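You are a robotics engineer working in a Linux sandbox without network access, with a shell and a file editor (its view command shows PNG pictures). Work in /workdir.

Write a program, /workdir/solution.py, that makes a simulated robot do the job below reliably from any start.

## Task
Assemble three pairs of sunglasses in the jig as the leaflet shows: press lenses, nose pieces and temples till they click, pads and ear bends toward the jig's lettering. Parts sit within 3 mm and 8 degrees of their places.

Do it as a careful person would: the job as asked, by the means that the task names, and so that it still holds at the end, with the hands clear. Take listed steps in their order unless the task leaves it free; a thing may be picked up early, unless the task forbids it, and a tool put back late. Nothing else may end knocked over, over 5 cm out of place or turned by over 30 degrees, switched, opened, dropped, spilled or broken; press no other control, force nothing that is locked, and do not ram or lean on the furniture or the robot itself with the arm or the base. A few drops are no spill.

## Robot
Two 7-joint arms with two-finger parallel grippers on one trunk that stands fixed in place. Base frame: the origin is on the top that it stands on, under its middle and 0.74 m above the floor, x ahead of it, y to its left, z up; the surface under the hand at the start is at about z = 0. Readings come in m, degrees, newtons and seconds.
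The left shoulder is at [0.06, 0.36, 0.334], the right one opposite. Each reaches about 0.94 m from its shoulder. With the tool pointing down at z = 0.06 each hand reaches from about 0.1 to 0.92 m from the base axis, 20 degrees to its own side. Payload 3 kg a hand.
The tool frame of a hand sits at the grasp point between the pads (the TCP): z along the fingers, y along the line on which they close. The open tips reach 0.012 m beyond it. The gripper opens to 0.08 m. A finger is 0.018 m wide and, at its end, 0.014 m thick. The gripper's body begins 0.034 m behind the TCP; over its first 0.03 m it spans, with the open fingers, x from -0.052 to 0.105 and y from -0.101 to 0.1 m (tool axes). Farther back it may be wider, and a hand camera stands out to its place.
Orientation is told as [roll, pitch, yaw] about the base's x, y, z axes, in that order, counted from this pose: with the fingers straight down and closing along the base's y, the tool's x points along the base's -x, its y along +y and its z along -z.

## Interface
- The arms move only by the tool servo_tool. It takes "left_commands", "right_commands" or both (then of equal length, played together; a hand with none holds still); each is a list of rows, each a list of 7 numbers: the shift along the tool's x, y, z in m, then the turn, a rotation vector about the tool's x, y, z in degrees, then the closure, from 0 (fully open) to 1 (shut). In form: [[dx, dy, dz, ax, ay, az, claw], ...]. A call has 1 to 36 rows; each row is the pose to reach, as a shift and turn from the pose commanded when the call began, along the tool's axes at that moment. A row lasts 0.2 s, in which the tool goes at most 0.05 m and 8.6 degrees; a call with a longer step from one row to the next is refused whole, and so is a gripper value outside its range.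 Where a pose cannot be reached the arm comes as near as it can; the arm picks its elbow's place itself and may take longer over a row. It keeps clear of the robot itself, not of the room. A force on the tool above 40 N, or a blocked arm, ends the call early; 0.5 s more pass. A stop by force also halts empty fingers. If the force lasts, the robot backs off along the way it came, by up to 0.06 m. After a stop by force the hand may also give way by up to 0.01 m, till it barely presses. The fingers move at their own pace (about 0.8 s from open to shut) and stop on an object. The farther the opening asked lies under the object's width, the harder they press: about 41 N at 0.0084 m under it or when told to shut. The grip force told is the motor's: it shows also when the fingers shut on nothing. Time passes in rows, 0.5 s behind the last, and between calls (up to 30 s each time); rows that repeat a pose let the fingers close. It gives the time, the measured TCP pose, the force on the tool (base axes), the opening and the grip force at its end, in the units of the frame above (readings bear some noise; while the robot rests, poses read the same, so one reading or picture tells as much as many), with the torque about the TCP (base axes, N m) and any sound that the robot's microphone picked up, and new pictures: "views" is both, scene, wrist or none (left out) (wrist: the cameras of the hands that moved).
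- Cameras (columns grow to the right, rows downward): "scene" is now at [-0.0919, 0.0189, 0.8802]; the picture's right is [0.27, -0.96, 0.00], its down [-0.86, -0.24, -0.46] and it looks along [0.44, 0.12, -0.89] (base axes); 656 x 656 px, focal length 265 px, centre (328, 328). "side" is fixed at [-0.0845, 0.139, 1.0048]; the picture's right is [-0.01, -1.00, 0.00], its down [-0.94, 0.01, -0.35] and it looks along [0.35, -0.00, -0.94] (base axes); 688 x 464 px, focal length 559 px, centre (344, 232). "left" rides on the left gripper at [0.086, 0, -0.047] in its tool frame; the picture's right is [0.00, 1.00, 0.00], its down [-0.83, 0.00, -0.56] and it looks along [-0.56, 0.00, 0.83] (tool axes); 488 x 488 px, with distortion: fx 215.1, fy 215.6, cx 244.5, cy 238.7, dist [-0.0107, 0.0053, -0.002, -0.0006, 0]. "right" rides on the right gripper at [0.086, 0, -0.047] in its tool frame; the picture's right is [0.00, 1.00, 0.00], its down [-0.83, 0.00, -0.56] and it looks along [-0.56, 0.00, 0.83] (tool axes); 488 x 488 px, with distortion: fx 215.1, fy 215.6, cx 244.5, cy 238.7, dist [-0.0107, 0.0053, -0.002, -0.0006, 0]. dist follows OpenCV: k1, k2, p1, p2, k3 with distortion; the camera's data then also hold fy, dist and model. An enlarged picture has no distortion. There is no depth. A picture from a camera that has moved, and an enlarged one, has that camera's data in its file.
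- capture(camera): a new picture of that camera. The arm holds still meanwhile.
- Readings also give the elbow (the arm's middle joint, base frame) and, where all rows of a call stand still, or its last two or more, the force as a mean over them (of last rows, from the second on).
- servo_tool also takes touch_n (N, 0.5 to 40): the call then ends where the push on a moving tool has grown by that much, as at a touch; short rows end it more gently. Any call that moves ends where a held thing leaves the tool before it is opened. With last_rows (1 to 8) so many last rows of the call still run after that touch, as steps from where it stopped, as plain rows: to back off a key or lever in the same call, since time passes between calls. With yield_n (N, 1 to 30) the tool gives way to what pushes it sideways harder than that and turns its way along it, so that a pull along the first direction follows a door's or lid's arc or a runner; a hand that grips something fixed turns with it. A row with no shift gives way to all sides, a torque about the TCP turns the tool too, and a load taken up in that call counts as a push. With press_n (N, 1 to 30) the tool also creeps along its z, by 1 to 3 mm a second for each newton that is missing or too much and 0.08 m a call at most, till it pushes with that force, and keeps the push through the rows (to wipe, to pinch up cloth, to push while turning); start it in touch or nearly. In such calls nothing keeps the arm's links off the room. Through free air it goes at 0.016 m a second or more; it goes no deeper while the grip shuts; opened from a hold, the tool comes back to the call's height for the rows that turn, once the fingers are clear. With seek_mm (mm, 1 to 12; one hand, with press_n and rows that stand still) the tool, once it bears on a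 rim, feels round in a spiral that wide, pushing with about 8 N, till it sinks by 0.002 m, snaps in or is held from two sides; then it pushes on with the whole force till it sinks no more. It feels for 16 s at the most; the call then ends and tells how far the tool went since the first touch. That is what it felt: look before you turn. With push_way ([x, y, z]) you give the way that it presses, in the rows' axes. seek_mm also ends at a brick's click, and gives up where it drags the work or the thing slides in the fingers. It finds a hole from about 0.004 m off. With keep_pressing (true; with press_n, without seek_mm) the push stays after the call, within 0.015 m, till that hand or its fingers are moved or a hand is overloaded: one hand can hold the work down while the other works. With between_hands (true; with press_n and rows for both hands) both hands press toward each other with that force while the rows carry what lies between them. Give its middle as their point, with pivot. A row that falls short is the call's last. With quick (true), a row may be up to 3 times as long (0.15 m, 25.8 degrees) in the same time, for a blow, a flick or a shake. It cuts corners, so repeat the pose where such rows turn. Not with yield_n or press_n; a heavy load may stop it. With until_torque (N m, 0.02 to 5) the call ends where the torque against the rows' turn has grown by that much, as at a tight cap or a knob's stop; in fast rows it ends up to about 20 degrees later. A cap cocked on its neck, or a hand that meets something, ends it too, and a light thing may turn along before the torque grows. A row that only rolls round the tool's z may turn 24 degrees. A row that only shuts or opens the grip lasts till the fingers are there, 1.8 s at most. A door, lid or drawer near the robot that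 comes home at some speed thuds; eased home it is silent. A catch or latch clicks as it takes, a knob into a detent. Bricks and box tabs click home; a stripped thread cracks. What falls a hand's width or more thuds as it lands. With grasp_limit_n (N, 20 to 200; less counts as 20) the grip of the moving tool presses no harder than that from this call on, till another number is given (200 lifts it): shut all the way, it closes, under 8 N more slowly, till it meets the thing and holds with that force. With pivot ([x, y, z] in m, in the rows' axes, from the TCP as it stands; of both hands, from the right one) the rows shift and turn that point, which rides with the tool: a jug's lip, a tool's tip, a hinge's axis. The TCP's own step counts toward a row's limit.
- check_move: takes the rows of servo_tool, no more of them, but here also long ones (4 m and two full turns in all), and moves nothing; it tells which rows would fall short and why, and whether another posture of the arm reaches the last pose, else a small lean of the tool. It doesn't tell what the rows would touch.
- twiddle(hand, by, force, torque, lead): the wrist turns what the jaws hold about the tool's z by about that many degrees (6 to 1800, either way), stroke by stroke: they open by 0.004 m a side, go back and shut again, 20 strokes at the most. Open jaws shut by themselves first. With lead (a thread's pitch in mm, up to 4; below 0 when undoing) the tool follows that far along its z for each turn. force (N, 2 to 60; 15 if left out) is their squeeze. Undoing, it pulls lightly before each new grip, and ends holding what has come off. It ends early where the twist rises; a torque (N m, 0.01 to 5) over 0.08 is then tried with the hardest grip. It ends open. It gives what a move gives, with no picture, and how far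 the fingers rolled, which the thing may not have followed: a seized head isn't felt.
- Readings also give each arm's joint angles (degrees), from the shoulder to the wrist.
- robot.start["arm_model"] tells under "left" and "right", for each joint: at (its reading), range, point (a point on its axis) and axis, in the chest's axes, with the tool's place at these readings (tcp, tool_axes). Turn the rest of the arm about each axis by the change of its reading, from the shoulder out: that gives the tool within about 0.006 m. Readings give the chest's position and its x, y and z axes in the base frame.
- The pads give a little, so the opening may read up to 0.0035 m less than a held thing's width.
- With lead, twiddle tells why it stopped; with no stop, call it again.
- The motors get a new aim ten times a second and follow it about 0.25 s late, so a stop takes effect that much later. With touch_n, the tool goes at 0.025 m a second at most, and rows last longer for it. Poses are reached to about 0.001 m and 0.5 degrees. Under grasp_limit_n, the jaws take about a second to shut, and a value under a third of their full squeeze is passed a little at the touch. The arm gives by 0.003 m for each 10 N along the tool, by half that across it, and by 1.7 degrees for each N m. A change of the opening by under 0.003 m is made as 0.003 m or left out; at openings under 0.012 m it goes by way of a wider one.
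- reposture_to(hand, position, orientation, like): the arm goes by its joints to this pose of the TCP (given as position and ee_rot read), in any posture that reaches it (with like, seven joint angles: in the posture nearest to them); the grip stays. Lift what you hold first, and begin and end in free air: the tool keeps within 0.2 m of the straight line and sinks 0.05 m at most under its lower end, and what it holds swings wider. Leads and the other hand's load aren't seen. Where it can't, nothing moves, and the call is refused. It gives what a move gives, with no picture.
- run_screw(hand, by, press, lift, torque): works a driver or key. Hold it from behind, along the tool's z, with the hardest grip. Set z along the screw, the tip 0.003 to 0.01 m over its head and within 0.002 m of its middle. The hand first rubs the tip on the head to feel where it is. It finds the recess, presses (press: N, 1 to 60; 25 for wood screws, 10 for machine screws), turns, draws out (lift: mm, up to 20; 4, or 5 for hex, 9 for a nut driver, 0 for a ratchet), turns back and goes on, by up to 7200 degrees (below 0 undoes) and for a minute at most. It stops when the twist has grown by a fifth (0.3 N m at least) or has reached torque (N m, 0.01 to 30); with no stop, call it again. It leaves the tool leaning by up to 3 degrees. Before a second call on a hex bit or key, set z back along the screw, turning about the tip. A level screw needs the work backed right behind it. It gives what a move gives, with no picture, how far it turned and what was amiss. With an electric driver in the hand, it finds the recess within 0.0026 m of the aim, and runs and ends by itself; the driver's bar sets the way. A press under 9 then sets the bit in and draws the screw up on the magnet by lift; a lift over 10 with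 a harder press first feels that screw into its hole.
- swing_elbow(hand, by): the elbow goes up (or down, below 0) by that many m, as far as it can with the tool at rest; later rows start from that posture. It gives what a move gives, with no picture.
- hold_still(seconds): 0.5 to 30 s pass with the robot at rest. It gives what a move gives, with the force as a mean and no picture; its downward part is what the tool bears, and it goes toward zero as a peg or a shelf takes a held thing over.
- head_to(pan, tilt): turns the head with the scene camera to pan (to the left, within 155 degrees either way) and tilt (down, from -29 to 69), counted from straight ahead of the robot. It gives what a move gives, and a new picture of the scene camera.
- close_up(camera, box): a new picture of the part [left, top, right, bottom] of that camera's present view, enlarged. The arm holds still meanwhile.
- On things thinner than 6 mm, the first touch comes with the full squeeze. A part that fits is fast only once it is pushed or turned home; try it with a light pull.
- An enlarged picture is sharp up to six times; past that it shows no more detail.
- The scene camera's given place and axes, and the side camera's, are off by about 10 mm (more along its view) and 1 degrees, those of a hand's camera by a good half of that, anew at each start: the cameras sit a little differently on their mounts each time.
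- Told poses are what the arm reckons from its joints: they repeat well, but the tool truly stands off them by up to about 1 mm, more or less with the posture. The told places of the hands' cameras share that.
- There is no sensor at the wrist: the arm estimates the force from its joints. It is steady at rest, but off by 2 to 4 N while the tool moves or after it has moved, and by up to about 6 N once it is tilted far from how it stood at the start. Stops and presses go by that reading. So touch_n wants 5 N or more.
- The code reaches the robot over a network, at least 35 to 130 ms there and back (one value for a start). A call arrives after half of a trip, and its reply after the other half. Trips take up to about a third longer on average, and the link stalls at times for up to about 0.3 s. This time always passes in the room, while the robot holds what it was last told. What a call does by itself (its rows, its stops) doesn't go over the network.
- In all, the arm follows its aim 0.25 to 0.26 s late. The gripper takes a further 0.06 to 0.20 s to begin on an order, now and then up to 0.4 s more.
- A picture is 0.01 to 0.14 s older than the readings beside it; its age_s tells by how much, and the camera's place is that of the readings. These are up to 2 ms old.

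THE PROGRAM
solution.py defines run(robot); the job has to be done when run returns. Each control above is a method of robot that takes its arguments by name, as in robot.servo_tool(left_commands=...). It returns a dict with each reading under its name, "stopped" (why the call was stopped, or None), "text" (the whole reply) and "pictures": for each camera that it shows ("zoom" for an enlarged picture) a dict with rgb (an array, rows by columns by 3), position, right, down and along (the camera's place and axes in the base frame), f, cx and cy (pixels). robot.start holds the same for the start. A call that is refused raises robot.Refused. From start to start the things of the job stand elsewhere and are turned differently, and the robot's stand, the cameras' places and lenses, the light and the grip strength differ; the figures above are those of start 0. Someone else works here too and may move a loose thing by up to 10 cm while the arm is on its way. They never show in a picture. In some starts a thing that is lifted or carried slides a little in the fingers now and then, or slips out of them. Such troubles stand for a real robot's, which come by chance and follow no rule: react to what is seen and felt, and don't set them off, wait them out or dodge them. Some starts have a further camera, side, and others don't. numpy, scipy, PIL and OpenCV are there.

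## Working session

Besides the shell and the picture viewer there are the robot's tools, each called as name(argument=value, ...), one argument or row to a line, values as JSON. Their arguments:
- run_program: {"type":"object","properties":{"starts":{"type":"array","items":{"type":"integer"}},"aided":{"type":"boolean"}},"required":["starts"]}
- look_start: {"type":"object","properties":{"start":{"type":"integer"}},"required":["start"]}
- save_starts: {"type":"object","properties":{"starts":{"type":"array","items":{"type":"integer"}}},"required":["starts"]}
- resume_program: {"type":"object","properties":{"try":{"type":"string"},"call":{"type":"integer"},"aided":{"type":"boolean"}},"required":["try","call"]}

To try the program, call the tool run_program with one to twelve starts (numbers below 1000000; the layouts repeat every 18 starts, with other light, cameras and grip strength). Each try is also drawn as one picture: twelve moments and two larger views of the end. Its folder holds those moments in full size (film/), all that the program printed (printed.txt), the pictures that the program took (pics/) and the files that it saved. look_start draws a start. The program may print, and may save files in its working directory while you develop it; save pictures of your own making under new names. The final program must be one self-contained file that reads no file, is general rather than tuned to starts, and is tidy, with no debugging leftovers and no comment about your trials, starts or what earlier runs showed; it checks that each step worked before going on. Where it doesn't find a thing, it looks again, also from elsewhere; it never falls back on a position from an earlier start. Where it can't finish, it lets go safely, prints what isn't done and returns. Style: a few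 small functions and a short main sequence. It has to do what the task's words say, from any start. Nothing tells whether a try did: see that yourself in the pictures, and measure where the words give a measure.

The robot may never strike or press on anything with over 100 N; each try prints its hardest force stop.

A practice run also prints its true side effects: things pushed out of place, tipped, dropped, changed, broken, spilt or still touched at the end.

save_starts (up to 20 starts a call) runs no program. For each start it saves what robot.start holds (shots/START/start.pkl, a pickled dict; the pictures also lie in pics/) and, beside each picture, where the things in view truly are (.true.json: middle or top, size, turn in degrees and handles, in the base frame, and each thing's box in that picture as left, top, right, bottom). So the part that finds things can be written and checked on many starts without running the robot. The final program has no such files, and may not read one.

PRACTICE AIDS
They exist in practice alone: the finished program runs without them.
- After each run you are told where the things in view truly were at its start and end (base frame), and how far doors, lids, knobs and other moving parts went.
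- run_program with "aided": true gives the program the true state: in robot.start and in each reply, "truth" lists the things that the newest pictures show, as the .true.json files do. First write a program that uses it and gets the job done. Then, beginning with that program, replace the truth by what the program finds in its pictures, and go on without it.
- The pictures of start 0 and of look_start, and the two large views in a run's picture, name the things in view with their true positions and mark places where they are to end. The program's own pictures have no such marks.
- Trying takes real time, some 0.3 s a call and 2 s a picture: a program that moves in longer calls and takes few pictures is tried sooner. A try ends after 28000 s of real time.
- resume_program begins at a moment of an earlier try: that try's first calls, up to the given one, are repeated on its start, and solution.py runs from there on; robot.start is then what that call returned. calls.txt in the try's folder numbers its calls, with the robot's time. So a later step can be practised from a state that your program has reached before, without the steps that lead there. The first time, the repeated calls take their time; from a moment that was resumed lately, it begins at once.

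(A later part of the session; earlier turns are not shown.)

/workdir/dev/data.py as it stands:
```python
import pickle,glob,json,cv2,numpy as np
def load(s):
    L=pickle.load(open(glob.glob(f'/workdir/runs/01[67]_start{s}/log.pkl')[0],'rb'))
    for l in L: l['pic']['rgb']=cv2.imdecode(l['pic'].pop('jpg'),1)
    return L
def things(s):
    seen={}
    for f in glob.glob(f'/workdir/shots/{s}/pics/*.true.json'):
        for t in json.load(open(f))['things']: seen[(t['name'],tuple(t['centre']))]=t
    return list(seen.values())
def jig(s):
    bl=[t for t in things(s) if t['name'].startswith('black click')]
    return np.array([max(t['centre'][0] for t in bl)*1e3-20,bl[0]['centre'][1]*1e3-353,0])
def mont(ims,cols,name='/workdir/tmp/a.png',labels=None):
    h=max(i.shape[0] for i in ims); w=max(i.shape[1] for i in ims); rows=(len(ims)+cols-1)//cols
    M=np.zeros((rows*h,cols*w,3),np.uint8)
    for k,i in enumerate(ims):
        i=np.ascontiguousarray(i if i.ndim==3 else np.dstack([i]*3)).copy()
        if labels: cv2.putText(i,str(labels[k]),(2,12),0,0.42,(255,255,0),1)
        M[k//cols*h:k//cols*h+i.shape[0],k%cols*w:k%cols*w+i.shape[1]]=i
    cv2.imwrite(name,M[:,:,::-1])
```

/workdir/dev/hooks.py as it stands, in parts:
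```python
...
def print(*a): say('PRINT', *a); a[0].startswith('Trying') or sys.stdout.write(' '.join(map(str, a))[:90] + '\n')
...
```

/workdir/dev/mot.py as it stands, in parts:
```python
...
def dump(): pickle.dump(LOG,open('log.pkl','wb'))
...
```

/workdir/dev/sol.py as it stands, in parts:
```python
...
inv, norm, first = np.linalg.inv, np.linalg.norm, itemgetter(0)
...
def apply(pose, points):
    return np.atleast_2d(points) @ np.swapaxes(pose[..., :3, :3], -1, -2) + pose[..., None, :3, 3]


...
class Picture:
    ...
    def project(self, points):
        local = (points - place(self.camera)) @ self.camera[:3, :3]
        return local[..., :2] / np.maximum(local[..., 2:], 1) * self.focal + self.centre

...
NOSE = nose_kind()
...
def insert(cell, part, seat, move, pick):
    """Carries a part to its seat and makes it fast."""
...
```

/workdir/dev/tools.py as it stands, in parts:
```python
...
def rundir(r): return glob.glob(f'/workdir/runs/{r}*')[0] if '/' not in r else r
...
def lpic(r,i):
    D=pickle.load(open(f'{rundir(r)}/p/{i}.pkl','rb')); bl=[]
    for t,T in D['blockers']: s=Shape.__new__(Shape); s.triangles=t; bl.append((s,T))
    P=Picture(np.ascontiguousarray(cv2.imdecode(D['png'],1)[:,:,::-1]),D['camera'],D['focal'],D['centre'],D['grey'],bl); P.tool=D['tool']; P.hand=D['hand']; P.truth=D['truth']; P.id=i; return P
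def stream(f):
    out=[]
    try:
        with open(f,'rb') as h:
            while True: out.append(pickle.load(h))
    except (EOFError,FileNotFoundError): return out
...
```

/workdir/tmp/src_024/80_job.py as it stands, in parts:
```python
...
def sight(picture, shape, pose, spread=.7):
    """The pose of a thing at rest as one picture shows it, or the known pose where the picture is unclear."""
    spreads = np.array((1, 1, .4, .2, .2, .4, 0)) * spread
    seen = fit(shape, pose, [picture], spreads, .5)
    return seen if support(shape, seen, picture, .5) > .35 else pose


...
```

run_program(
  starts=[42,37,39,40,44,45,46,48,50,51,53,54],
  aided=true,
)

```text
start 42: the program ran to its end; ended at 3279 s after 1637 calls; force stops 3, the hardest at 46 N; side effects: none; picture: runs/036_start42/film.png
truly, at the start (base frame, m): black sunglass front middle [0.165, 0.566, 0.006], turned -93.0 degrees; red sunglass front middle [0.359, 0.328, 0.024], turned -47.0 degrees; cream sunglass front middle [0.323, 0.147, 0.019], turned -33.0 degrees; square green lens middle [0.239, 0.015, 0.024], turned -86.0 degrees; black click-in temple middle [0.335, 0.523, 0.078], turned -180.0 degrees; square green lens middle [0.245, -0.053, 0.024], turned -92.0 degrees; black click-in temple middle [0.295, 0.523, 0.078], turned -180.0 degrees; nose piece middle [0.493, -0.152, 0.005], turned 148.0 degrees; round brown lens middle [0.387, 0.01, 0.024], turned -90.0 degrees; red click-in temple middle [0.255, 0.523, 0.078], turned -180.0 degrees; round brown lens middle [0.387, -0.062, 0.024], turned -90.0 degrees; red click-in temple middle [0.215, 0.523, 0.078], turned -180.0 degrees; nose piece middle [0.183, 0.141, 0.007], turned 66.0 degrees; oval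 blue lens middle [0.315, 0.01, 0.024], turned -90.0 degrees; cream click-in temple middle [0.415, 0.523, 0.078], turned -180.0 degrees; oval blue lens middle [0.315, -0.062, 0.024], turned -90.0 degrees
truly, at the end (base frame, m): black sunglass front middle [0.387, 0.17, 0.019], turned -90.0 degrees; red sunglass front middle [0.315, 0.17, 0.019], turned -90.0 degrees; cream sunglass front middle [0.243, 0.17, 0.019], turned -90.0 degrees; square green lens middle [0.239, 0.015, 0.024], turned -86.0 degrees; black click-in temple middle [0.335, 0.523, 0.078], turned -180.0 degrees; square green lens middle [0.245, -0.053, 0.024], turned -92.0 degrees; black click-in temple middle [0.295, 0.523, 0.078], turned -180.0 degrees; nose piece middle [0.389, 0.17, 0.024], turned -95.0 degrees; round brown lens middle [0.387, 0.01, 0.024], turned -90.0 degrees; red click-in temple middle [0.255, 0.523, 0.078], turned -180.0 degrees; round brown lens middle [0.387, -0.062, 0.024], turned -90.0 degrees; red click-in temple middle [0.215, 0.523, 0.078], turned -180.0 degrees; nose piece middle [0.245, 0.17, 0.024], turned -91.0 degrees; oval blue lens middle [0.552, -0.169, 0.002], turned 135.0 degrees; cream click-in temple middle [0.415, 0.523, 0.078], turned -180.0 degrees; oval blue lens middle [0.315, -0.062, 0.024], turned -90.0 degrees
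Stopped: gave up on a nose piece.
Not done: nose piece of the red pair

start 37: the program ran to its end; ended at 2283 s after 933 calls; force stops 0; side effects: none; picture: runs/036_start37/film.png
truly, at the start (base frame, m): black sunglass front middle [0.397, 0.026, 0.022], turned -68.0 degrees; red sunglass front middle [0.205, 0.12, 0.006], turned 100.0 degrees; cream sunglass front middle [0.225, 0.375, 0.009], turned -94.0 degrees; square green lens middle [0.301, -0.147, 0.024], turned -92.0 degrees; black click-in temple middle [0.385, 0.373, 0.078], turned -180.0 degrees; square green lens middle [0.292, -0.225, 0.023], turned -88.0 degrees; black click-in temple middle [0.345, 0.373, 0.078], turned -180.0 degrees; nose piece middle [0.199, -0.21, 0.005], turned -112.0 degrees; round brown lens middle [0.437, -0.14, 0.024], turned -90.0 degrees; red click-in temple middle [0.305, 0.373, 0.078], turned -180.0 degrees; round brown lens middle [0.427, -0.207, 0.024], turned -97.0 degrees; red click-in temple middle [0.265, 0.373, 0.078], turned -180.0 degrees; nose piece middle [0.499, -0.336, 0.005], turned 30.0 degrees; oval blue lens middle [0.365, -0.14, 0.024], turned -90.0 degrees; cream click-in temple middle [0.465, 0.373, 0.078], turned -180.0 degrees; oval blue lens middle [0.363, -0.21, 0.024], turned -83.0 degrees
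truly, at the end (base frame, m): black sunglass front middle [0.437, 0.02, 0.019], turned -90.0 degrees; red sunglass front middle [0.365, 0.02, 0.019], turned -90.0 degrees; cream sunglass front middle [0.293, 0.02, 0.019], turned -90.0 degrees; square green lens middle [0.301, -0.147, 0.024], turned -92.0 degrees; black click-in temple middle [0.431, -0.047, 0.091], turned -91.0 degrees; square green lens middle [0.292, -0.225, 0.023], turned -88.0 degrees; black click-in temple middle [0.394, 0.296, 0.008], turned 36.0 degrees; nose piece middle [0.199, -0.21, 0.005], turned -112.0 degrees; round brown lens middle [0.437, -0.14, 0.024], turned -90.0 degrees; red click-in temple middle [0.358, 0.088, 0.091], turned -93.0 degrees; round brown lens middle [0.427, -0.207, 0.024], turned -97.0 degrees; red click-in temple middle [0.358, -0.046, 0.091], turned -91.0 degrees; nose piece middle [0.499, -0.336, 0.005], turned 30.0 degrees; oval blue lens middle [0.365, -0.14, 0.024], turned -90.0 degrees; cream click-in temple middle [0.286, -0.046, 0.091], turned -92.0 degrees; oval blue lens middle [0.363, -0.21, 0.024], turned -83.0 degrees
Stopped: gave up on a black temple.
Not done: black temple of the black pair

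start 39: the program ran to its end; ended at 1380 s after 709 calls; force stops 0; side effects: none; picture: runs/036_start39/film.png
truly, at the start (base frame, m): black sunglass front middle [0.26, 0.025, 0.012], turned -180.0 degrees; red sunglass front middle [0.28, -0.064, 0.019], turned -165.0 degrees; cream sunglass front middle [0.177, 0.204, 0.006], turned 105.0 degrees; square green lens middle [0.293, -0.24, 0.024], turned -90.0 degrees; black click-in temple middle [0.385, 0.273, 0.078], turned -180.0 degrees; square green lens middle [0.293, -0.312, 0.024], turned -90.0 degrees; black click-in temple middle [0.345, 0.273, 0.078], turned -180.0 degrees; nose piece middle [0.163, -0.165, 0.005], turned -71.0 degrees; round brown lens middle [0.437, -0.24, 0.024], turned -90.0 degrees; red click-in temple middle [0.305, 0.273, 0.078], turned -180.0 degrees; round brown lens middle [0.434, -0.319, 0.024], turned -89.0 degrees; red click-in temple middle [0.265, 0.273, 0.078], turned -180.0 degrees; nose piece middle [0.501, -0.193, 0.005], turned 49.0 degrees; oval blue lens middle [0.365, -0.24, 0.024], turned -90.0 degrees; cream click-in temple middle [0.465, 0.273, 0.078], turned -180.0 degrees; oval blue lens middle [0.36, -0.316, 0.024], turned -93.0 degrees
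truly, at the end (base frame, m): black sunglass front middle [0.437, -0.08, 0.019], turned -90.0 degrees; red sunglass front middle [0.365, -0.08, 0.019], turned -90.0 degrees; cream sunglass front middle [0.293, -0.08, 0.019], turned -90.0 degrees; square green lens middle [0.293, -0.24, 0.024], turned -90.0 degrees; black click-in temple middle [0.43, -0.146, 0.091], turned -90.0 degrees; square green lens middle [0.293, -0.312, 0.024], turned -90.0 degrees; black click-in temple middle [0.43, -0.013, 0.091], turned -91.0 degrees; nose piece middle [0.163, -0.165, 0.005], turned -71.0 degrees; round brown lens middle [0.437, -0.24, 0.024], turned -90.0 degrees; red click-in temple middle [0.359, -0.146, 0.091], turned -91.0 degrees; round brown lens middle [0.434, -0.319, 0.024], turned -89.0 degrees; red click-in temple middle [0.359, -0.014, 0.091], turned -90.0 degrees; nose piece middle [0.501, -0.193, 0.005], turned 49.0 degrees; oval blue lens middle [0.365, -0.24, 0.024], turned -90.0 degrees; cream click-in temple middle [0.286, -0.146, 0.091], turned -91.0 degrees; oval blue lens middle [0.36, -0.316, 0.024], turned -93.0 degrees
All three pairs are assembled.

start 40: the program ran to its end; ended at 2623 s after 1177 calls; force stops 3, the hardest at 44 N; side effects: none; picture: runs/036_start40/film.png
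truly, at the start (base frame, m): black sunglass front middle [0.187, 0.215, 0.006], turned 30.0 degrees; red sunglass front middle [0.246, 0.101, 0.016], turned -162.0 degrees; cream sunglass front middle [0.444, -0.028, 0.019], turned 4.0 degrees; square green lens middle [0.297, -0.134, 0.024], turned -91.0 degrees; black click-in temple middle [0.385, 0.373, 0.078], turned 180.0 degrees; square green lens middle [0.289, -0.215, 0.024], turned -92.0 degrees; black click-in temple middle [0.345, 0.373, 0.078], turned 180.0 degrees; nose piece middle [0.319, -0.273, 0.011], turned -121.0 degrees; round brown lens middle [0.437, -0.14, 0.024], turned -90.0 degrees; red click-in temple middle [0.305, 0.373, 0.078], turned 180.0 degrees; round brown lens middle [0.437, -0.212, 0.024], turned -90.0 degrees; red click-in temple middle [0.265, 0.373, 0.078], turned 180.0 degrees; nose piece middle [0.4, 0.051, 0.013], turned 179.0 degrees; oval blue lens middle [0.365, -0.14, 0.024], turned -90.0 degrees; cream click-in temple middle [0.465, 0.373, 0.078], turned 180.0 degrees; oval blue lens middle [0.365, -0.21, 0.024], turned -91.0 degrees
truly, at the end (base frame, m): black sunglass front middle [0.413, 0.011, 0.018], turned -90.0 degrees; red sunglass front middle [0.365, 0.02, 0.019], turned -90.0 degrees; cream sunglass front middle [0.293, 0.02, 0.019], turned -90.0 degrees; square green lens middle [0.414, -0.022, 0.015], turned -90.0 degrees; black click-in temple middle [0.385, 0.373, 0.078], turned 180.0 degrees; square green lens middle [0.46, 0.056, 0.014], turned 92.0 degrees; black click-in temple middle [0.345, 0.373, 0.078], turned 180.0 degrees; nose piece middle [0.319, -0.273, 0.011], turned -121.0 degrees; round brown lens middle [0.365, -0.013,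 0.016], turned 82.0 degrees; red click-in temple middle [0.305, 0.373, 0.078], turned 180.0 degrees; round brown lens middle [0.365, 0.053, 0.016], turned -157.0 degrees; red click-in temple middle [0.265, 0.373, 0.078], turned 180.0 degrees; nose piece middle [0.2, -0.182, 0.005], turned -8.0 degrees; oval blue lens middle [0.293, -0.013, 0.016], turned -90.0 degrees; cream click-in temple middle [0.465, 0.373, 0.078], turned 180.0 degrees; oval blue lens middle [0.293, 0.053, 0.016], turned 91.0 degrees
Stopped: gave up on a green lens.
Not done: green lens of the black pair

start 44: the program ran to its end; ended at 655 s after 334 calls; force stops 0; side effects: none; picture: runs/036_start44/film.png
truly, at the start (base frame, m): black sunglass front middle [0.461, 0.12, 0.021], turned -121.0 degrees; red sunglass front middle [0.18, -0.2, 0.006], turned -82.0 degrees; cream sunglass front middle [0.374, -0.034, 0.023], turned -11.0 degrees; square green lens middle [0.293, -0.24, 0.024], turned -90.0 degrees; black click-in temple middle [0.385, 0.273, 0.078], turned -180.0 degrees; square green lens middle [0.293, -0.31, 0.024], turned -96.0 degrees; black click-in temple middle [0.345, 0.273, 0.078], turned -180.0 degrees; nose piece middle [0.499, -0.211, 0.005], turned -159.0 degrees; round brown lens middle [0.437, -0.24, 0.024], turned -90.0 degrees; red click-in temple middle [0.305, 0.273, 0.078], turned -180.0 degrees; round brown lens middle [0.432, -0.312, 0.024], turned -89.0 degrees; red click-in temple middle [0.265, 0.273, 0.078], turned -180.0 degrees; nose piece middle [0.432, -0.102, 0.018], turned -170.0 degrees; oval blue lens middle [0.365, -0.24, 0.024], turned -90.0 degrees; cream click-in temple middle [0.465, 0.273, 0.078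], turned -180.0 degrees; oval blue lens middle [0.362, -0.357, 0.013], turned -96.0 degrees
truly, at the end (base frame, m): black sunglass front middle [0.437, -0.08, 0.019], turned -90.0 degrees; red sunglass front middle [0.365, -0.08, 0.019], turned -90.0 degrees; cream sunglass front middle [0.293, -0.08, 0.019], turned -90.0 degrees; square green lens middle [0.293, -0.274, 0.008], turned -11.0 degrees; black click-in temple middle [0.385, 0.273, 0.078], turned -180.0 degrees; square green lens middle [0.293, -0.31, 0.024], turned -96.0 degrees; black click-in temple middle [0.345, 0.273, 0.078], turned -180.0 degrees; nose piece middle [0.499, -0.211, 0.005], turned -159.0 degrees; round brown lens middle [0.437, -0.24, 0.024], turned -90.0 degrees; red click-in temple middle [0.305, 0.273, 0.078], turned -180.0 degrees; round brown lens middle [0.432, -0.312, 0.024], turned -89.0 degrees; red click-in temple middle [0.265, 0.273, 0.078], turned -180.0 degrees; nose piece middle [0.2, 0.06, 0.005], turned -136.0 degrees; oval blue lens middle [0.365, -0.24, 0.024], turned -90.0 degrees; cream click-in temple middle [0.465, 0.273, 0.078], turned -180.0 degrees; oval blue lens middle [0.362, -0.357, 0.013], turned -96.0 degrees
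All three pairs are assembled.

start 45: the program ran to its end; ended at 701 s after 355 calls; force stops 0; side effects: none; picture: runs/036_start45/film.png
truly, at the start (base frame, m): black sunglass front middle [0.146, -0.106, 0.006], turned 58.0 degrees; red sunglass front middle [0.199, 0.149, 0.015], turned -113.0 degrees; cream sunglass front middle [0.342, 0.013, 0.022], turned 123.0 degrees; square green lens middle [0.249, -0.237, 0.024], turned -88.0 degrees; black click-in temple middle [0.335, 0.273, 0.078], turned -180.0 degrees; square green lens middle [0.241, -0.329, 0.02], turned -89.0 degrees; black click-in temple middle [0.295, 0.273, 0.078], turned -180.0 degrees; nose piece middle [0.265, -0.171, 0.013], turned 45.0 degrees; round brown lens middle [0.378, -0.246, 0.024], turned -98.0 degrees; red click-in temple middle [0.255, 0.273, 0.078], turned -180.0 degrees; round brown lens middle [0.387, -0.312, 0.024], turned -90.0 degrees; red click-in temple middle [0.215, 0.273, 0.078], turned -180.0 degrees; nose piece middle [0.438, -0.214, 0.005], turned 70.0 degrees; oval blue lens middle [0.311, -0.247, 0.024], turned -90.0 degrees; cream click-in temple middle [0.415, 0.273, 0.078], turned -180.0 degrees; oval blue lens middle [0.313, -0.321, 0.024], turned -87.0 degrees
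truly, at the end (base frame, m): black sunglass front middle [0.387, -0.08, 0.019], turned -90.0 degrees; red sunglass front middle [0.315, -0.08, 0.019], turned -90.0 degrees; cream sunglass front middle [0.243, -0.08, 0.019], turned -90.0 degrees; square green lens middle [0.249, -0.237, 0.024], turned -88.0 degrees; black click-in temple middle [0.335, 0.273, 0.078], turned -180.0 degrees; square green lens middle [0.241, -0.329, 0.02], turned -89.0 degrees; black click-in temple middle [0.295, 0.273, 0.078], turned -180.0 degrees; nose piece middle [0.554, 0.3, 0.005], turned 92.0 degrees; round brown lens middle [0.378, -0.246, 0.024], turned -98.0 degrees; red click-in temple middle [0.255, 0.273, 0.078], turned -180.0 degrees; round brown lens middle [0.387, -0.312, 0.024], turned -90.0 degrees; red click-in temple middle [0.215, 0.273, 0.078], turned -180.0 degrees; nose piece middle [0.438, -0.214, 0.005], turned 70.0 degrees; oval blue lens middle [0.311, -0.247, 0.024], turned -90.0 degrees; cream click-in temple middle [0.415, 0.273, 0.078], turned -180.0 degrees; oval blue lens middle [0.313, -0.321, 0.024], turned -87.0 degrees
All three pairs are assembled.

start 46: the program ran to its end; ended at 3601 s after 1868 calls; force stops 7, the hardest at 47 N; side effects: sun nose is still touched; picture: runs/036_start46/film.png
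truly, at the start (base frame, m): red sunglass front middle [0.256, 0.236, 0.023], turned -39.0 degrees; cream sunglass front middle [0.251, 0.438, 0.024], turned -100.0 degrees; square green lens middle [0.247, 0.119, 0.024], turned -91.0 degrees; black click-in temple middle [0.335, 0.623, 0.078], turned 180.0 degrees; square green lens middle [0.243, 0.038, 0.024], turned -90.0 degrees; black click-in temple middle [0.295, 0.623, 0.078], turned 180.0 degrees; nose piece middle [0.326, -0.107, 0.005], turned 104.0 degrees; round brown lens middle [0.387, 0.11, 0.024], turned -90.0 degrees; red click-in temple middle [0.255, 0.623, 0.078], turned 180.0 degrees; round brown lens middle [0.387, 0.044, 0.024], turned -92.0 degrees; red click-in temple middle [0.215, 0.623, 0.078], turned 180.0 degrees; nose piece middle [0.393, 0.245, 0.018], turned -150.0 degrees; oval blue lens middle [0.315, 0.11, 0.024], turned -90.0 degrees; cream click-in temple middle [0.415, 0.623, 0.078], turned 180.0 degrees; oval blue lens middle [0.315, 0.038, 0.024], turned -90.0 degrees; cream click-in temple middle [0.375, 0.623, 0.078], turned 180.0 degrees
truly, at the end (base frame, m): black sunglass front middle [0.387, 0.27, 0.019], turned -90.0 degrees; red sunglass front middle [0.315, 0.27, 0.019], turned -90.0 degrees; cream sunglass front middle [0.243, 0.27, 0.019], turned -90.0 degrees; square green lens middle [0.387, 0.303, 0.016], turned 90.0 degrees; black click-in temple middle [0.335, 0.623, 0.078], turned 180.0 degrees; square green lens middle [0.387, 0.237, 0.016], turned -89.0 degrees; black click-in temple middle [0.295, 0.623, 0.078], turned 180.0 degrees; nose piece middle [0.318, 0.27, 0.071], turned -90.0 degrees; round brown lens middle [0.315, 0.237, 0.016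], turned 130.0 degrees; red click-in temple middle [0.255, 0.623, 0.078], turned 180.0 degrees; round brown lens middle [0.315, 0.303, 0.016], turned -105.0 degrees; red click-in temple middle [0.215, 0.623, 0.078], turned 180.0 degrees; nose piece middle [0.39, 0.27, 0.024], turned -88.0 degrees; oval blue lens middle [0.243, 0.303, 0.016], turned 90.0 degrees; cream click-in temple middle [0.415, 0.623, 0.078], turned 180.0 degrees; oval blue lens middle [0.243, 0.237, 0.016], turned -89.0 degrees
^^^^^^^^^^^^^^^
  File "solution.py", line 1841, in call
    if _G['t'] > 3600: raise RuntimeError('dev time cap')
                       ^^^^^^^^^^^^^^^^^^^^^^^^^^^^^^^^^^
RuntimeError: dev time cap

start 48: the program ran to its end; ended at 1563 s after 844 calls; force stops 2, the hardest at 40 N; side effects: none; picture: runs/036_start48/film.png
truly, at the start (base frame, m): black sunglass front middle [0.256, 0.053, 0.016], turned 72.0 degrees; red sunglass front middle [0.19, -0.143, 0.006], turned -69.0 degrees; cream sunglass front middle [0.186, 0.246, 0.006], turned -123.0 degrees; square green lens middle [0.293, -0.24, 0.024], turned -90.0 degrees; black click-in temple middle [0.385, 0.273, 0.078], turned -180.0 degrees; square green lens middle [0.295, -0.339, 0.016], turned -93.0 degrees; black click-in temple middle [0.345, 0.273, 0.078], turned -180.0 degrees; nose piece middle [0.446, -0.109, 0.018], turned 148.0 degrees; round brown lens middle [0.436, -0.245, 0.024], turned -89.0 degrees; red click-in temple middle [0.305, 0.273, 0.078], turned -180.0 degrees; round brown lens middle [0.437, -0.312, 0.024], turned -90.0 degrees; red click-in temple middle [0.265, 0.273, 0.078], turned -180.0 degrees; nose piece middle [0.406, -0.422, 0.005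], turned 18.0 degrees; oval blue lens middle [0.365, -0.24, 0.024], turned -90.0 degrees; cream click-in temple middle [0.465, 0.273, 0.078], turned -180.0 degrees; oval blue lens middle [0.363, -0.313, 0.024], turned -85.0 degrees
truly, at the end (base frame, m): black sunglass front middle [0.437, -0.08, 0.019], turned -90.0 degrees; red sunglass front middle [0.365, -0.08, 0.019], turned -90.0 degrees; cream sunglass front middle [0.293, -0.08, 0.019], turned -90.0 degrees; square green lens middle [0.437, -0.113, 0.016], turned -90.0 degrees; black click-in temple middle [0.431, -0.013, 0.091], turned -91.0 degrees; square green lens middle [0.437, -0.047, 0.016], turned -90.0 degrees; black click-in temple middle [0.43, -0.146, 0.091], turned -91.0 degrees; nose piece middle [0.368, -0.08, 0.024], turned -91.0 degrees; round brown lens middle [0.365, -0.047, 0.016], turned -172.0 degrees; red click-in temple middle [0.359, -0.013, 0.091], turned -91.0 degrees; round brown lens middle [0.365, -0.113, 0.016], turned -98.0 degrees; red click-in temple middle [0.358, -0.146, 0.091], turned -91.0 degrees; nose piece middle [0.296, -0.08, 0.024], turned -90.0 degrees; oval blue lens middle [0.293, -0.113, 0.016], turned -90.0 degrees; cream click-in temple middle [0.287, -0.013, 0.091], turned -90.0 degrees; oval blue lens middle [0.293, -0.047, 0.016], turned -90.0 degrees
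All three pairs are assembled.

start 50: the program ran to its end; ended at 1561 s after 825 calls; force stops 1, the hardest at 40 N; side effects: none; picture: runs/036_start50/film.png
truly, at the start (base frame, m): black sunglass front middle [0.433, -0.018, 0.019], turned 105.0 degrees; red sunglass front middle [0.2, 0.215, 0.009], turned 160.0 degrees; cream sunglass front middle [0.301, 0.077, 0.024], turned 37.0 degrees; square green lens middle [0.296, -0.147, 0.024], turned -93.0 degrees; black click-in temple middle [0.385, 0.373, 0.078], turned -180.0 degrees; square green lens middle [0.295, -0.215, 0.024], turned -96.0 degrees; black click-in temple middle [0.345, 0.373, 0.078], turned -180.0 degrees; nose piece middle [0.309, 0.03, 0.018], turned -163.0 degrees; round brown lens middle [0.437, -0.14, 0.024], turned -90.0 degrees; red click-in temple middle [0.305, 0.373, 0.078], turned -180.0 degrees; round brown lens middle [0.437, -0.212, 0.024], turned -90.0 degrees; red click-in temple middle [0.265, 0.373, 0.078], turned -180.0 degrees; nose piece middle [0.247, -0.335, 0.005], turned 128.0 degrees; oval blue lens middle [0.364, -0.144, 0.024], turned -93.0 degrees; cream click-in temple middle [0.465, 0.373, 0.078], turned -180.0 degrees; oval blue lens middle [0.366, -0.219, 0.024], turned -84.0 degrees
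truly, at the end (base frame, m): black sunglass front middle [0.437, 0.02, 0.019], turned -90.0 degrees; red sunglass front middle [0.365, 0.02, 0.019], turned -90.0 degrees; cream sunglass front middle [0.293, 0.02, 0.019], turned -90.0 degrees; square green lens middle [0.437, -0.013, 0.016], turned -90.0 degrees; black click-in temple middle [0.431, 0.086, 0.091], turned -88.0 degrees; square green lens middle [0.437, 0.053, 0.016], turned -90.0 degrees; black click-in temple middle [0.431, -0.046, 0.091], turned -89.0 degrees; nose piece middle [0.44, 0.02, 0.024], turned -91.0 degrees; round brown lens middle [0.365, 0.053, 0.016], turned -112.0 degrees; red click-in temple middle [0.359, 0.086, 0.091], turned -89.0 degrees; round brown lens middle [0.365, -0.013, 0.016], turned -130.0 degrees; red click-in temple middle [0.359, -0.047, 0.091], turned -89.0 degrees; nose piece middle [0.296, 0.02, 0.024], turned -91.0 degrees; oval blue lens middle [0.293, -0.013, 0.016], turned -90.0 degrees; cream click-in temple middle [0.287, 0.087, 0.091], turned -89.0 degrees; oval blue lens middle [0.293, 0.053, 0.016], turned -90.0 degrees
All three pairs are assembled.

start 51: the program ran to its end; ended at 1362 s after 761 calls; force stops 4, the hardest at 40 N; side effects: none; picture: runs/036_start51/film.png
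truly, at the start (base frame, m): black sunglass front middle [0.277, 0.151, 0.019], turned 145.0 degrees; red sunglass front middle [0.369, 0.305, 0.024], turned 117.0 degrees; cream sunglass front middle [0.221, 0.301, 0.006], turned 98.0 degrees; square green lens middle [0.291, -0.036, 0.024], turned -86.0 degrees; black click-in temple middle [0.385, 0.473, 0.078], turned -180.0 degrees; square green lens middle [0.289, -0.145, 0.017], turned -92.0 degrees; black click-in temple middle [0.345, 0.473, 0.078], turned -180.0 degrees; nose piece middle [0.506, 0.026, 0.005], turned 99.0 degrees; round brown lens middle [0.428, -0.045, 0.024], turned -93.0 degrees; red click-in temple middle [0.305, 0.473, 0.078], turned -180.0 degrees; round brown lens middle [0.43, -0.114, 0.024], turned -87.0 degrees; red click-in temple middle [0.265, 0.473, 0.078], turned -180.0 degrees; nose piece middle [0.228, -0.257, 0.005], turned -175.0 degrees; oval blue lens middle [0.369, -0.036, 0.024], turned -92.0 degrees; cream click-in temple middle [0.465, 0.473, 0.078], turned -180.0 degrees; oval blue lens middle [0.366, -0.116, 0.024], turned -92.0 degrees
truly, at the end (base frame, m): black sunglass front middle [0.437, 0.12, 0.019], turned -90.0 degrees; red sunglass front middle [0.365, 0.12, 0.019], turned -90.0 degrees; cream sunglass front middle [0.293, 0.12, 0.019], turned -90.0 degrees; square green lens middle [0.437, 0.087, 0.016], turned -90.0 degrees; black click-in temple middle [0.431, 0.186, 0.091], turned -90.0 degrees; square green lens middle [0.437, 0.153, 0.016], turned -89.0 degrees; black click-in temple middle [0.431, 0.053, 0.091], turned -91.0 degrees; nose piece middle [0.44, 0.12, 0.024], turned -91.0 degrees; round brown lens middle [0.365, 0.087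, 0.016], turned -90.0 degrees; red click-in temple middle [0.359, 0.186, 0.091], turned -90.0 degrees; round brown lens middle [0.365, 0.153, 0.016], turned -147.0 degrees; red click-in temple middle [0.359, 0.053, 0.091], turned -90.0 degrees; nose piece middle [0.295, 0.12, 0.024], turned -90.0 degrees; oval blue lens middle [0.293, 0.153, 0.016], turned 88.0 degrees; cream click-in temple middle [0.286, 0.186, 0.091], turned -89.0 degrees; oval blue lens middle [0.293, 0.087, 0.016], turned -92.0 degrees
All three pairs are assembled.

start 53: the program ran to its end; ended at 2076 s after 1085 calls; force stops 5, the hardest at 42 N; side effects: none; picture: runs/036_start53/film.png
truly, at the start (base frame, m): black sunglass front middle [0.233, -0.089, 0.014], turned 3.0 degrees; red sunglass front middle [0.375, 0.114, 0.024], turned 160.0 degrees; cream sunglass front middle [0.273, 0.362, 0.006], turned -178.0 degrees; square green lens middle [0.293, -0.24, 0.024], turned -90.0 degrees; black click-in temple middle [0.385, 0.273, 0.078], turned -180.0 degrees; square green lens middle [0.291, -0.325, 0.023], turned -89.0 degrees; black click-in temple middle [0.345, 0.273, 0.078], turned -180.0 degrees; nose piece middle [0.362, -0.104, 0.018], turned 82.0 degrees; round brown lens middle [0.437, -0.24, 0.024], turned -90.0 degrees; red click-in temple middle [0.305, 0.273, 0.078], turned -180.0 degrees; round brown lens middle [0.43, -0.308, 0.024], turned -90.0 degrees; red click-in temple middle [0.265, 0.273, 0.078], turned -180.0 degrees; nose piece middle [0.507, -0.22, 0.005], turned -19.0 degrees; oval blue lens middle [0.362, -0.237, 0.024], turned -91.0 degrees; cream click-in temple middle [0.465, 0.273, 0.078], turned -180.0 degrees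; oval blue lens middle [0.364, -0.307, 0.024], turned -93.0 degrees
truly, at the end (base frame, m): black sunglass front middle [0.437, -0.08, 0.019], turned -90.0 degrees; red sunglass front middle [0.365, -0.08, 0.019], turned -90.0 degrees; cream sunglass front middle [0.293, -0.08, 0.019], turned -90.0 degrees; square green lens middle [0.437, -0.113, 0.016], turned -90.0 degrees; black click-in temple middle [0.431, -0.014, 0.091], turned -90.0 degrees; square green lens middle [0.437, -0.047, 0.016], turned 90.0 degrees; black click-in temple middle [0.431, -0.146, 0.091], turned -90.0 degrees; nose piece middle [0.295, -0.079, 0.024], turned -92.0 degrees; round brown lens middle [0.365, -0.047, 0.016], turned -178.0 degrees; red click-in temple middle [0.359, -0.013, 0.091], turned -90.0 degrees; round brown lens middle [0.365, -0.113, 0.016], turned -106.0 degrees; red click-in temple middle [0.359, -0.146, 0.091], turned -90.0 degrees; nose piece middle [0.44, -0.08, 0.024], turned -90.0 degrees; oval blue lens middle [0.293, -0.047, 0.016], turned -90.0 degrees; cream click-in temple middle [0.286, -0.013, 0.091], turned -90.0 degrees; oval blue lens middle [0.293, -0.113, 0.016], turned -91.0 degrees
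All three pairs are assembled.

start 54: the program ran to its end; ended at 1643 s after 916 calls; force stops 3, the hardest at 44 N; side effects: none; picture: runs/036_start54/film.png
truly, at the start (base frame, m): black sunglass front middle [0.489, 0.165, 0.011], turned 92.0 degrees; red sunglass front middle [0.39, 0.154, 0.022], turned -84.0 degrees; cream sunglass front middle [0.385, -0.006, 0.019], turned -36.0 degrees; square green lens middle [0.292, -0.149, 0.024], turned -89.0 degrees; black click-in temple middle [0.385, 0.373, 0.078], turned 180.0 degrees; square green lens middle [0.293, -0.212, 0.024], turned -90.0 degrees; black click-in temple middle [0.345, 0.373, 0.078], turned 180.0 degrees; nose piece middle [0.151, 0.03, 0.005], turned -77.0 degrees; round brown lens middle [0.437, -0.14, 0.024], turned -90.0 degrees; red click-in temple middle [0.305, 0.373, 0.078], turned 180.0 degrees; round brown lens middle [0.429, -0.205, 0.024], turned -87.0 degrees; red click-in temple middle [0.265, 0.373, 0.078], turned 180.0 degrees; nose piece middle [0.192, 0.089, 0.005], turned 111.0 degrees; oval blue lens middle [0.365, -0.14, 0.024], turned -90.0 degrees; cream click-in temple middle [0.465, 0.373, 0.078], turned 180.0 degrees; oval blue lens middle [0.364, -0.225, 0.023], turned -93.0 degrees
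truly, at the end (base frame, m): black sunglass front middle [0.437, 0.02, 0.019], turned -90.0 degrees; red sunglass front middle [0.365, 0.02, 0.019], turned -90.0 degrees; cream sunglass front middle [0.293, 0.02, 0.019], turned -90.0 degrees; square green lens middle [0.437, -0.013, 0.016], turned -90.0 degrees; black click-in temple middle [0.43, 0.086, 0.091], turned -90.0 degrees; square green lens middle [0.437, 0.053, 0.016], turned -90.0 degrees; black click-in temple middle [0.43, -0.047, 0.091], turned -90.0 degrees; nose piece middle [0.368, 0.02, 0.024], turned -92.0 degrees; round brown lens middle [0.365, -0.013, 0.016], turned -91.0 degrees; red click-in temple middle [0.359, 0.086, 0.091], turned -90.0 degrees; round brown lens middle [0.365, 0.053, 0.016], turned -166.0 degrees; red click-in temple middle [0.359, -0.047, 0.091], turned -90.0 degrees; nose piece middle [0.296, 0.02, 0.024], turned -90.0 degrees; oval blue lens middle [0.293, -0.013, 0.016], turned -89.0 degrees; cream click-in temple middle [0.287, 0.086, 0.091], turned -91.0 degrees; oval blue lens middle [0.293, 0.053, 0.016], turned -91.0 degrees
All three pairs are assembled.
```

```bash
cd /workdir && cat dev/sg.sh && grep -E "WORK|PRINT|ASIDE|PRESSED|YAW|GAP nose|HOOK" runs/036_start46/log.txt | cut -c1-130 | awk '$1>480' | head -120
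```

```text
#!/bin/bash
# sg.sh RUN FROM TO: sightings and events only, short
awk -v a=$2 -v b=$3 '$1+0>=a && $1+0<=b' /workdir/runs/$1/log.txt | grep 'sight\|PRINT\|WORK\|plan\|ASIDE\|GAP\|PRESSED\|SEARCHED' | cut -c1-5,16- | sed 's/\( 0\.[0-9][0-9]\)\( 0\.[0-9][0-9]\)*/\1/; s/  */ /g; s/Trying again: //' | cut -c1-150
 481   945  192  PRESSED brown lens True
 481   945  192 WORK green lens black (72, -33, 15.6)
 496   972  196 PRINT Trying again: a green lens slipped out of the fingers.
 499   975  197 WORK green lens black (72, -33, 15.6)
 504   982  211  ASIDE green lens
 528  1044  214 WORK green lens black (72, -33, 15.6)
 563  1108  218  PRESSED green lens True
 563  1108  218 WORK green lens black (72, 33, 15.6)
 594  1155  224  ASIDE side flipped
 594  1155  226 PRINT Trying again: a green lens cannot be set down as it is held.
 607  1184  227 WORK green lens black (72, 33, 15.6)
 621  1215  236  ASIDE RELAY
 663  1286  238  PRESSED green lens True
 663  1286  238 WORK blue lens cream (-72, 33, 15.6)
 681  1320  242 PRINT Trying again: a blue lens slipped out of the fingers.
 685  1324  243 WORK blue lens cream (-72, 33, 15.6)
 693  1337  248  ASIDE blue lens
 714  1379  251 WORK blue lens cream (-72, 33, 15.6)
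 728  1413  256 PRINT Trying again: the fingers missed a blue lens.
 729  1415  256 WORK blue lens cream (-72, 33, 15.6)
 734  1422  259  ASIDE blue lens
 755  1468  263 WORK blue lens cream (-72, 33, 15.6)
 791  1518  268  ASIDE side flipped
 791  1518  269 PRINT Trying again: a blue lens cannot be set down as it is held.
 804  1537  273 WORK blue lens cream (-72, 33, 15.6)
 810  1546  278  ASIDE blue lens
 831  1603  283 WORK blue lens cream (-72, 33, 15.6)
 867  1655  289  ASIDE side same
 885  1675  290 PRINT Trying again: a blue lens does not go down.
 903  1707  291 WORK blue lens cream (-72, 33, 15.6)
 937  1780  297 PRINT Trying again: the right arm found no way.
 943  1788  299 WORK blue lens cream (-72, 33, 15.6)
 951  1802  305  ASIDE blue lens
 971  1845  309 WORK blue lens cream (-72, 33, 15.6)
 975  1850  314  ASIDE blue lens
 997  1897  319 WORK blue lens cream (-72, 33, 15.6)
1031  1944  326  ASIDE side same
1057  1988  326  PRESSED blue lens True
1057  1988  326 WORK nose piece cream (-64, 0, 23.8)
1062  1994  331  ASIDE nose piece
1072  2022  336 PRINT Trying again: a nose piece slipped out of the fingers.
1081  2034  342 WORK nose piece cream (-64, 0, 23.8)
1110  2089  348  GAP nose piece 1.2
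1119  2105  352  YAW nose piece True [-0.   0.8  1.7  0.3  0.1 -0. ] 2.0 [-90.0]
1132  2130  353  PRESSED nose piece True
1132  2130  353 WORK nose piece red (8, 0, 23.8)
1137  2135  354 PRINT Trying again: a nose piece is no longer where it was.
1149  2154  361 WORK nose piece red (8, 0, 23.8)
1154  2163  365  ASIDE nose piece
1169  2199  371  GAP nose piece 3.3
1173  2206  371 WORK nose piece red (8, 0, 23.8)
1183  2221  375  ASIDE nose piece
1196  2253  378 PRINT Trying again: a nose piece slipped out of the fingers.
1203  2267  381 WORK nose piece black (80, 0, 23.8)
1208  2275  387  ASIDE nose piece
1229  2324  394  GAP nose piece 1.3
1233  2331  394 WORK nose piece black (80, 0, 23.8)
1257  2375  400  GAP nose piece 1.7
1266  2388  405  YAW nose piece True [-0.3 -0.4  2.7  0.4  0.5  1.4] 3.1 [-90.0, -89.0]
1274  2406  405  PRESSED nose piece True
1274  2406  405 WORK nose piece red (8, 0, 23.8)
1299  2454  411  GAP nose piece 0.6
1307  2465  415  YAW nose piece True [ 0.3  0.1  0.   0.1 -0.2  0.6] 0.4 [-90.0, 91.0]
1322  2494  415  PRESSED nose piece False
1337  2518  415  PRESSED nose piece False
1337  2518  415 PRINT Trying again: a nose piece did not click.
1338  2520  415 WORK nose piece red (8, 0, 23.8)
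1342  2523  420  ASIDE nose piece
1352  2552  427 PRINT Trying again: a nose piece slipped out of the fingers.
1359  2562  434 WORK nose piece red (8, 0, 23.8)
1363  2570  439  ASIDE nose piece
1376  2603  444  GAP nose piece 0.1
1380  2610  444 WORK nose piece red (8, 0, 23.8)
1400  2646  450  GAP nose piece -0.1
1408  2656  453  YAW nose piece True [ 0.6 -0.2 -0.   0.7  0.5 -0.7] 0.8 [-90.0, 89.0]
1424  2686  454  PRESSED nose piece False
1439  2711  454  PRESSED nose piece False
1439  2711  454 PRINT Trying again: a nose piece did not click.
1440  2712  454 WORK nose piece red (8, 0, 23.8)
1445  2718  459  ASIDE nose piece
1461  2757  467  GAP nose piece 5.9
1465  2764  467 WORK nose piece red (8, 0, 23.8)
1469  2768  471  ASIDE nose piece
1479  2795  477 PRINT Trying again: the fingers missed a nose piece.
1480  2796  477 WORK nose piece red (8, 0, 23.8)
1485  2801  481  ASIDE nose piece
1499  2837  487  GAP nose piece 0.9
1503  2844  487 WORK nose piece red (8, 0, 23.8)
1512  2857  492  ASIDE nose piece
1530  2901  499  GAP nose piece 0.7
1534  2908  499 WORK nose piece red (8, 0, 23.8)
1543  2921  504  ASIDE nose piece
1562  2964  510  GAP nose piece 0.4
1566  2972  510 WORK nose piece red (8, 0, 23.8)
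1575  2985  515  ASIDE nose piece
1591  3025  521  GAP nose piece 0.3
1595  3032  521 WORK nose piece red (8, 0, 23.8)
1604  3045  526  ASIDE nose piece
1620  3091  532  GAP nose piece 2.6
1624  3097  532 WORK nose piece red (8, 0, 23.8)
1633  3112  537  ASIDE nose piece
1648  3148  542  GAP nose piece 0.9
1652  3155  542 WORK nose piece red (8, 0, 23.8)
1656  3158  546  ASIDE nose piece
1670  3192  551  GAP nose piece 1.0
1674  3199  551 WORK nose piece red (8, 0, 23.8)
1678  3203  555  ASIDE nose piece
1693  3238  559  GAP nose piece 1.6
1697  3245  559 WORK nose piece red (8, 0, 23.8)
1721  3286  564  GAP nose piece 0.6
1737  3311  569  YAW nose piece True [-0.2 -0.   0.1  1.1  1.3  0.1] 0.7 [-90.0, 90.0]
1752  3340  569  PRESSED nose piece False
1768  3366  569  PRESSED nose piece False
1768  3366  569 PRINT Trying again: a nose piece did not click.
1769  3368  569 WORK nose piece red (8, 0, 23.8)
1774  3373  573  ASIDE nose piece
1784  3402  582 PRINT Trying again: a nose piece slipped out of the fingers.
1793  3420  590 WORK nose piece red (8, 0, 23.8)
1798  3433  594  ASIDE nose piece
1798  3433  602  ASIDE NUDGE
```

```bash
cd /workdir && cat dev/tools.py | head -70
```

```text
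import sys; sys.path.insert(0,'/workdir/dev')
import pickle,time,glob,numpy as np,cv2
import sol; from sol import *
import data; from data import mont
np.set_printoptions(suppress=True,linewidth=170,precision=2)
def told(p): 
    u,_,vt=np.linalg.svd(np.array([p['right'],p['down'],p['along']]).T); return frame(np.array(p['position'])*1e3,u@vt)
def pic(l,e=np.eye(4)):
    p=l['pic']; return Picture(p['rgb'],told(p)@e,p['f'],np.array([p['cx'],p['cy']])-.5)
def draw(P,items,sc=1,count=1500):
    im=cv2.resize(P.image,None,fx=sc,fy=sc,interpolation=cv2.INTER_CUBIC if sc>=1 else cv2.INTER_AREA)
    for it in items:
        shape,pose=it[:2]; col=it[2] if len(it)>2 else (0,255,255)
        pts,_=seen_outline(shape,pose,P,count); q=np.round((P.project(apply(pose,pts))+.5)*sc-.5).astype(int)
        im[q[:,1],q[:,0]]=col
    return im
def show(T): return '%s %s'%(place(T).round(1),Rotation.from_matrix(T[:3,:3]).as_euler('xyz',degrees=True).round(1))
def stations(s,D=None):
    M=pickle.load(open('/workdir/tmp/M.pkl','rb')); D=D or data.load(s); out=[]
    for dy in(-330,-110,110,330):
        ls=[l for l in D if l['tag']==f'tile{dy}']
        if ls:
            P=stitch([pic(l,M[s,ls[0]['hand']][0]) for l in ls]); P.tool=ls[0]['T']; out.append(P)
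    return out
def ortho(P,x0,x1,y0,y1,z,res,o=(0,0),step=20):
    gx=np.arange(x1,x0,-res)-res/2; gy=np.arange(y1,y0,-res)-res/2
    X=np.stack([*np.meshgrid(gx+o[0],gy+o[1],indexing='ij'),np.full((len(gx),len(gy)),z)],-1)
    im=cv2.remap(P.image,P.project(X).astype(np.float32),None,cv2.INTER_LINEAR); ov=im.copy()
    if not step: return im
    for x in range(int(np.ceil(x0/step))*step,int(x1)+1,step): t=int((x1-x)/res); cv2.line(ov,(0,t),(9999,t),(0,255,255)); cv2.putText(im,str(x),(0,t-1),0,.35,(255,255,255))
    for y in range(int(np.ceil(y0/step))*step,int(y1)+1,step): t=int((y1-y)/res); cv2.line(ov,(t,0),(t,9999),(0,255,255)); cv2.putText(im,str(y),(t+1,10),0,.35,(255,255,255))
    return cv2.addWeighted(im,.8,ov,.2,0)
def stitch(tiles):
    """One picture from enlarged parts of the same view."""
    focal = tiles[0].focal
    boxes = [(-.5 - tile.centre, np.array(tile.image.shape[1::-1]) - .5 - tile.centre) for tile in tiles]
    corners = np.array([np.array(pair) * focal / tile.focal for pair, tile in zip(boxes, tiles)])
    centre, size = -corners[:, 0].min(0) - .5, np.ptp(corners, axis=(0, 1)).round().astype(int)
    image = np.zeros((size[1], size[0], 3), np.uint8)
    for tile in tiles:
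        scale = focal / tile.focal
        mapping = np.c_[np.eye(2) * scale, centre - tile.centre * scale]
        cv2.warpAffine(tile.image, mapping, tuple(size), image, borderMode=cv2.BORDER_TRANSPARENT)
    return Picture(image, tiles[0].camera, focal, centre, tiles[0].grey, tiles[0].blockers)



# ---- replay of logged runs
class _Rob:
    def __init__(s,start): s.start=start
def rundir(r): return glob.glob(f'/workdir/runs/{r}*')[0] if '/' not in r else r
def state(r,n=None):
    d=rundir(r); ns=sorted(int(f.split('/')[-1][:-4]) for f in glob.glob(d+'/s/*.pkl')); n=max(k for k in ns if n is None or k<=n)
    S=pickle.load(open(f'{d}/s/{n}.pkl','rb')); c=Cell(_Rob(pickle.load(open(d+'/start.pkl','rb')))); c.leaflet=S.get('leaflet',shift(160)); c.set_jig(S['jig'])
    c.arm=next((a for a in c.arms if a.name==S['arm']),None)
    for a,(a.mount,a.grey,a.claw,a.aim,a.joints) in zip(c.arms,S['arms']): a.pose=a.aim
    for name,pose,m,seat,tries in S['parts']:
        p=Part(KIND[name],pose,m); p.tries=tries; c.parts.append(p)
        p.seat=seat and next(s for step in STEPS for s in step if s.kind is p.kind and (s.colour,s.place[1])==(seat[0],seat[1][1]))
    return c
KIND={k.name:k for k in KINDS}
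def lpic(r,i):
    D=pickle.load(open(f'{rundir(r)}/p/{i}.pkl','rb')); bl=[]
    for t,T in D['blockers']: s=Shape.__new__(Shape); s.triangles=t; bl.append((s,T))
    P=Picture(np.ascontiguousarray(cv2.imdecode(D['png'],1)[:,:,::-1]),D['camera'],D['focal'],D['centre'],D['grey'],bl); P.tool=D['tool']; P.hand=D['hand']; P.truth=D['truth']; P.id=i; return P
def stream(f):
    out=[]
    try:
        with open(f,'rb') as h:
            while True: out.append(pickle.load(h))
```

```bash
cd /workdir && cat > tmp/nz1.py <<'E'
import sys; sys.path.insert(0,'/workdir/dev')
from tools import *
# close views of flat noses, with the true side
rows={0:[],180:[]}
for r in sorted(glob.glob('runs/03[356]_*')):
    r=r.split('/')[1]
    for name,ids,found in stream(rundir(r)+'/sight.pkl'):
        if name!='nose piece' or len(ids)!=2 or not found or found[0][0]<.35: continue
        T=found[0][1]
        if abs(T[2,2])<.99: continue
        try: D=pickle.load(open(f'{rundir(r)}/p/{ids[0]}.pkl','rb'))
        except Exception: continue
        t=[t for t in D['truth'] or [] if 'nose' in t['name'] and norm(np.array(t['centre'])*1e3-apply(T,NOSE.shape.middle)[0])<4]
        if t: rows[0 if t[0]['tilt']<90 else 180].append((r,ids,T,t[0]['tilt'],t[0]['yaw']))
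print({k:len(v) for k,v in rows.items()}); pickle.dump(rows,open('tmp/noserows.pkl','wb'))
print(Counter((x[3]) for v in rows.values() for x in v))
print([(x[3],round((x[4]+90-np.degrees(np.arctan2(x[2][1,0],x[2][0,0]))+90)%360-90)) for v in rows.values() for x in v][:150])
E
python tmp/nz1.py
```

```text
{0: 127, 180: 19}
Counter({0: 127, 180: 19})
[(0, 0), (0, -1), (0, 0), (0, 0), (0, 0), (0, 1), (0, 0), (0, 0), (0, 0), (0, 0), (0, 0), (0, -1), (0, 0), (0, 0), (0, 0), (0, 0), (0, 0), (0, 0), (0, 0), (0, 0), (0, 0), (0, 0), (0, 0), (0, 0), (0, 0), (0, 0), (0, 0), (0, 0), (0, 0), (0, 0), (0, 0), (0, 0), (0, 0), (0, 0), (0, 0), (0, 0), (0, 0), (0, 0), (0, 0), (0, 0), (0, 0), (0, 0), (0, 0), (0, 0), (0, 0), (0, 0), (0, 0), (0, 0), (0, 0), (0, 0), (0, 0), (0, 1), (0, -1), (0, -2), (0, -1), (0, 0), (0, 0), (0, -1), (0, -1), (0, 0), (0, 0), (0, 0), (0, 0), (0, 0), (0, 0), (0, 0), (0, 0), (0, 0), (0, 0), (0, 0), (0, 0), (0, 0), (0, 0), (0, 0), (0, 1), (0, 0), (0, 0), (0, 0), (0, 0), (0, 0), (0, 0), (0, -1), (0, 0), (0, 0), (0, 0), (0, 0), (0, 0), (0, 0), (0, 1), (0, 0), (0, -1), (0, 0), (0, 0), (0, 0), (0, -1), (0, 0), (0, 0), (0, 0), (0, 0), (0, -1), (0, 0), (0, 0), (0, 0), (0, 0), (0, 0), (0, 0), (0, 0), (0, 0), (0, 1), (0, 0), (0, 0), (0, 0), (0, 0), (0, 0), (0, 0), (0, 0), (0, 0), (0, 0), (0, 0), (0, 0), (0, -1), (0, 0), (0, 0), (0, 0), (0, 0), (0, 0), (0, 0), (180, 179), (180, 180), (180, 180), (180, 180), (180, 180), (180, 180), (180, 180), (180, 180), (180, 179), (180, 179), (180, 180), (180, 180), (180, 180), (180, 180), (180, 180), (180, 180), (180, 180), (180, 176), (180, 180)]
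```

```bash
cd /workdir && cat > tmp/nz2.py <<'E'
import sys; sys.path.insert(0,'/workdir/dev')
from tools import *
rows=pickle.load(open('tmp/noserows.pkl','rb')); out=[]
def top(r,i,T):
    P=lpic(r,i); T=max(T@NOSE.flips,key=lambda f:f[2,2])
    g=np.arange(-20,8,.1); h=np.arange(-13,13,.1)
    X=np.stack([*np.meshgrid(g,h,indexing='ij'),np.full((len(g),len(h)),4.8)],-1)
    return cv2.remap(P.image,P.project(apply(T,X)).astype(np.float32),None,cv2.INTER_CUBIC)
runs=[r for r in dict.fromkeys(x[0] for x in rows[180])]
print(runs)
for side in (0,180):
    line=[]
    for r in runs[:3]:
        L=[x for x in rows[side] if x[0]==r]
        for x in (L[0],L[-1]): line.append(top(r,x[1][0],x[2]))
    out.append(np.hstack(line))
cv2.imwrite('tmp/a.png',np.vstack(out)[:,:,::-1])
E
python tmp/nz2.py
```

```text
['036_start42', '036_start46', '036_start53']
```

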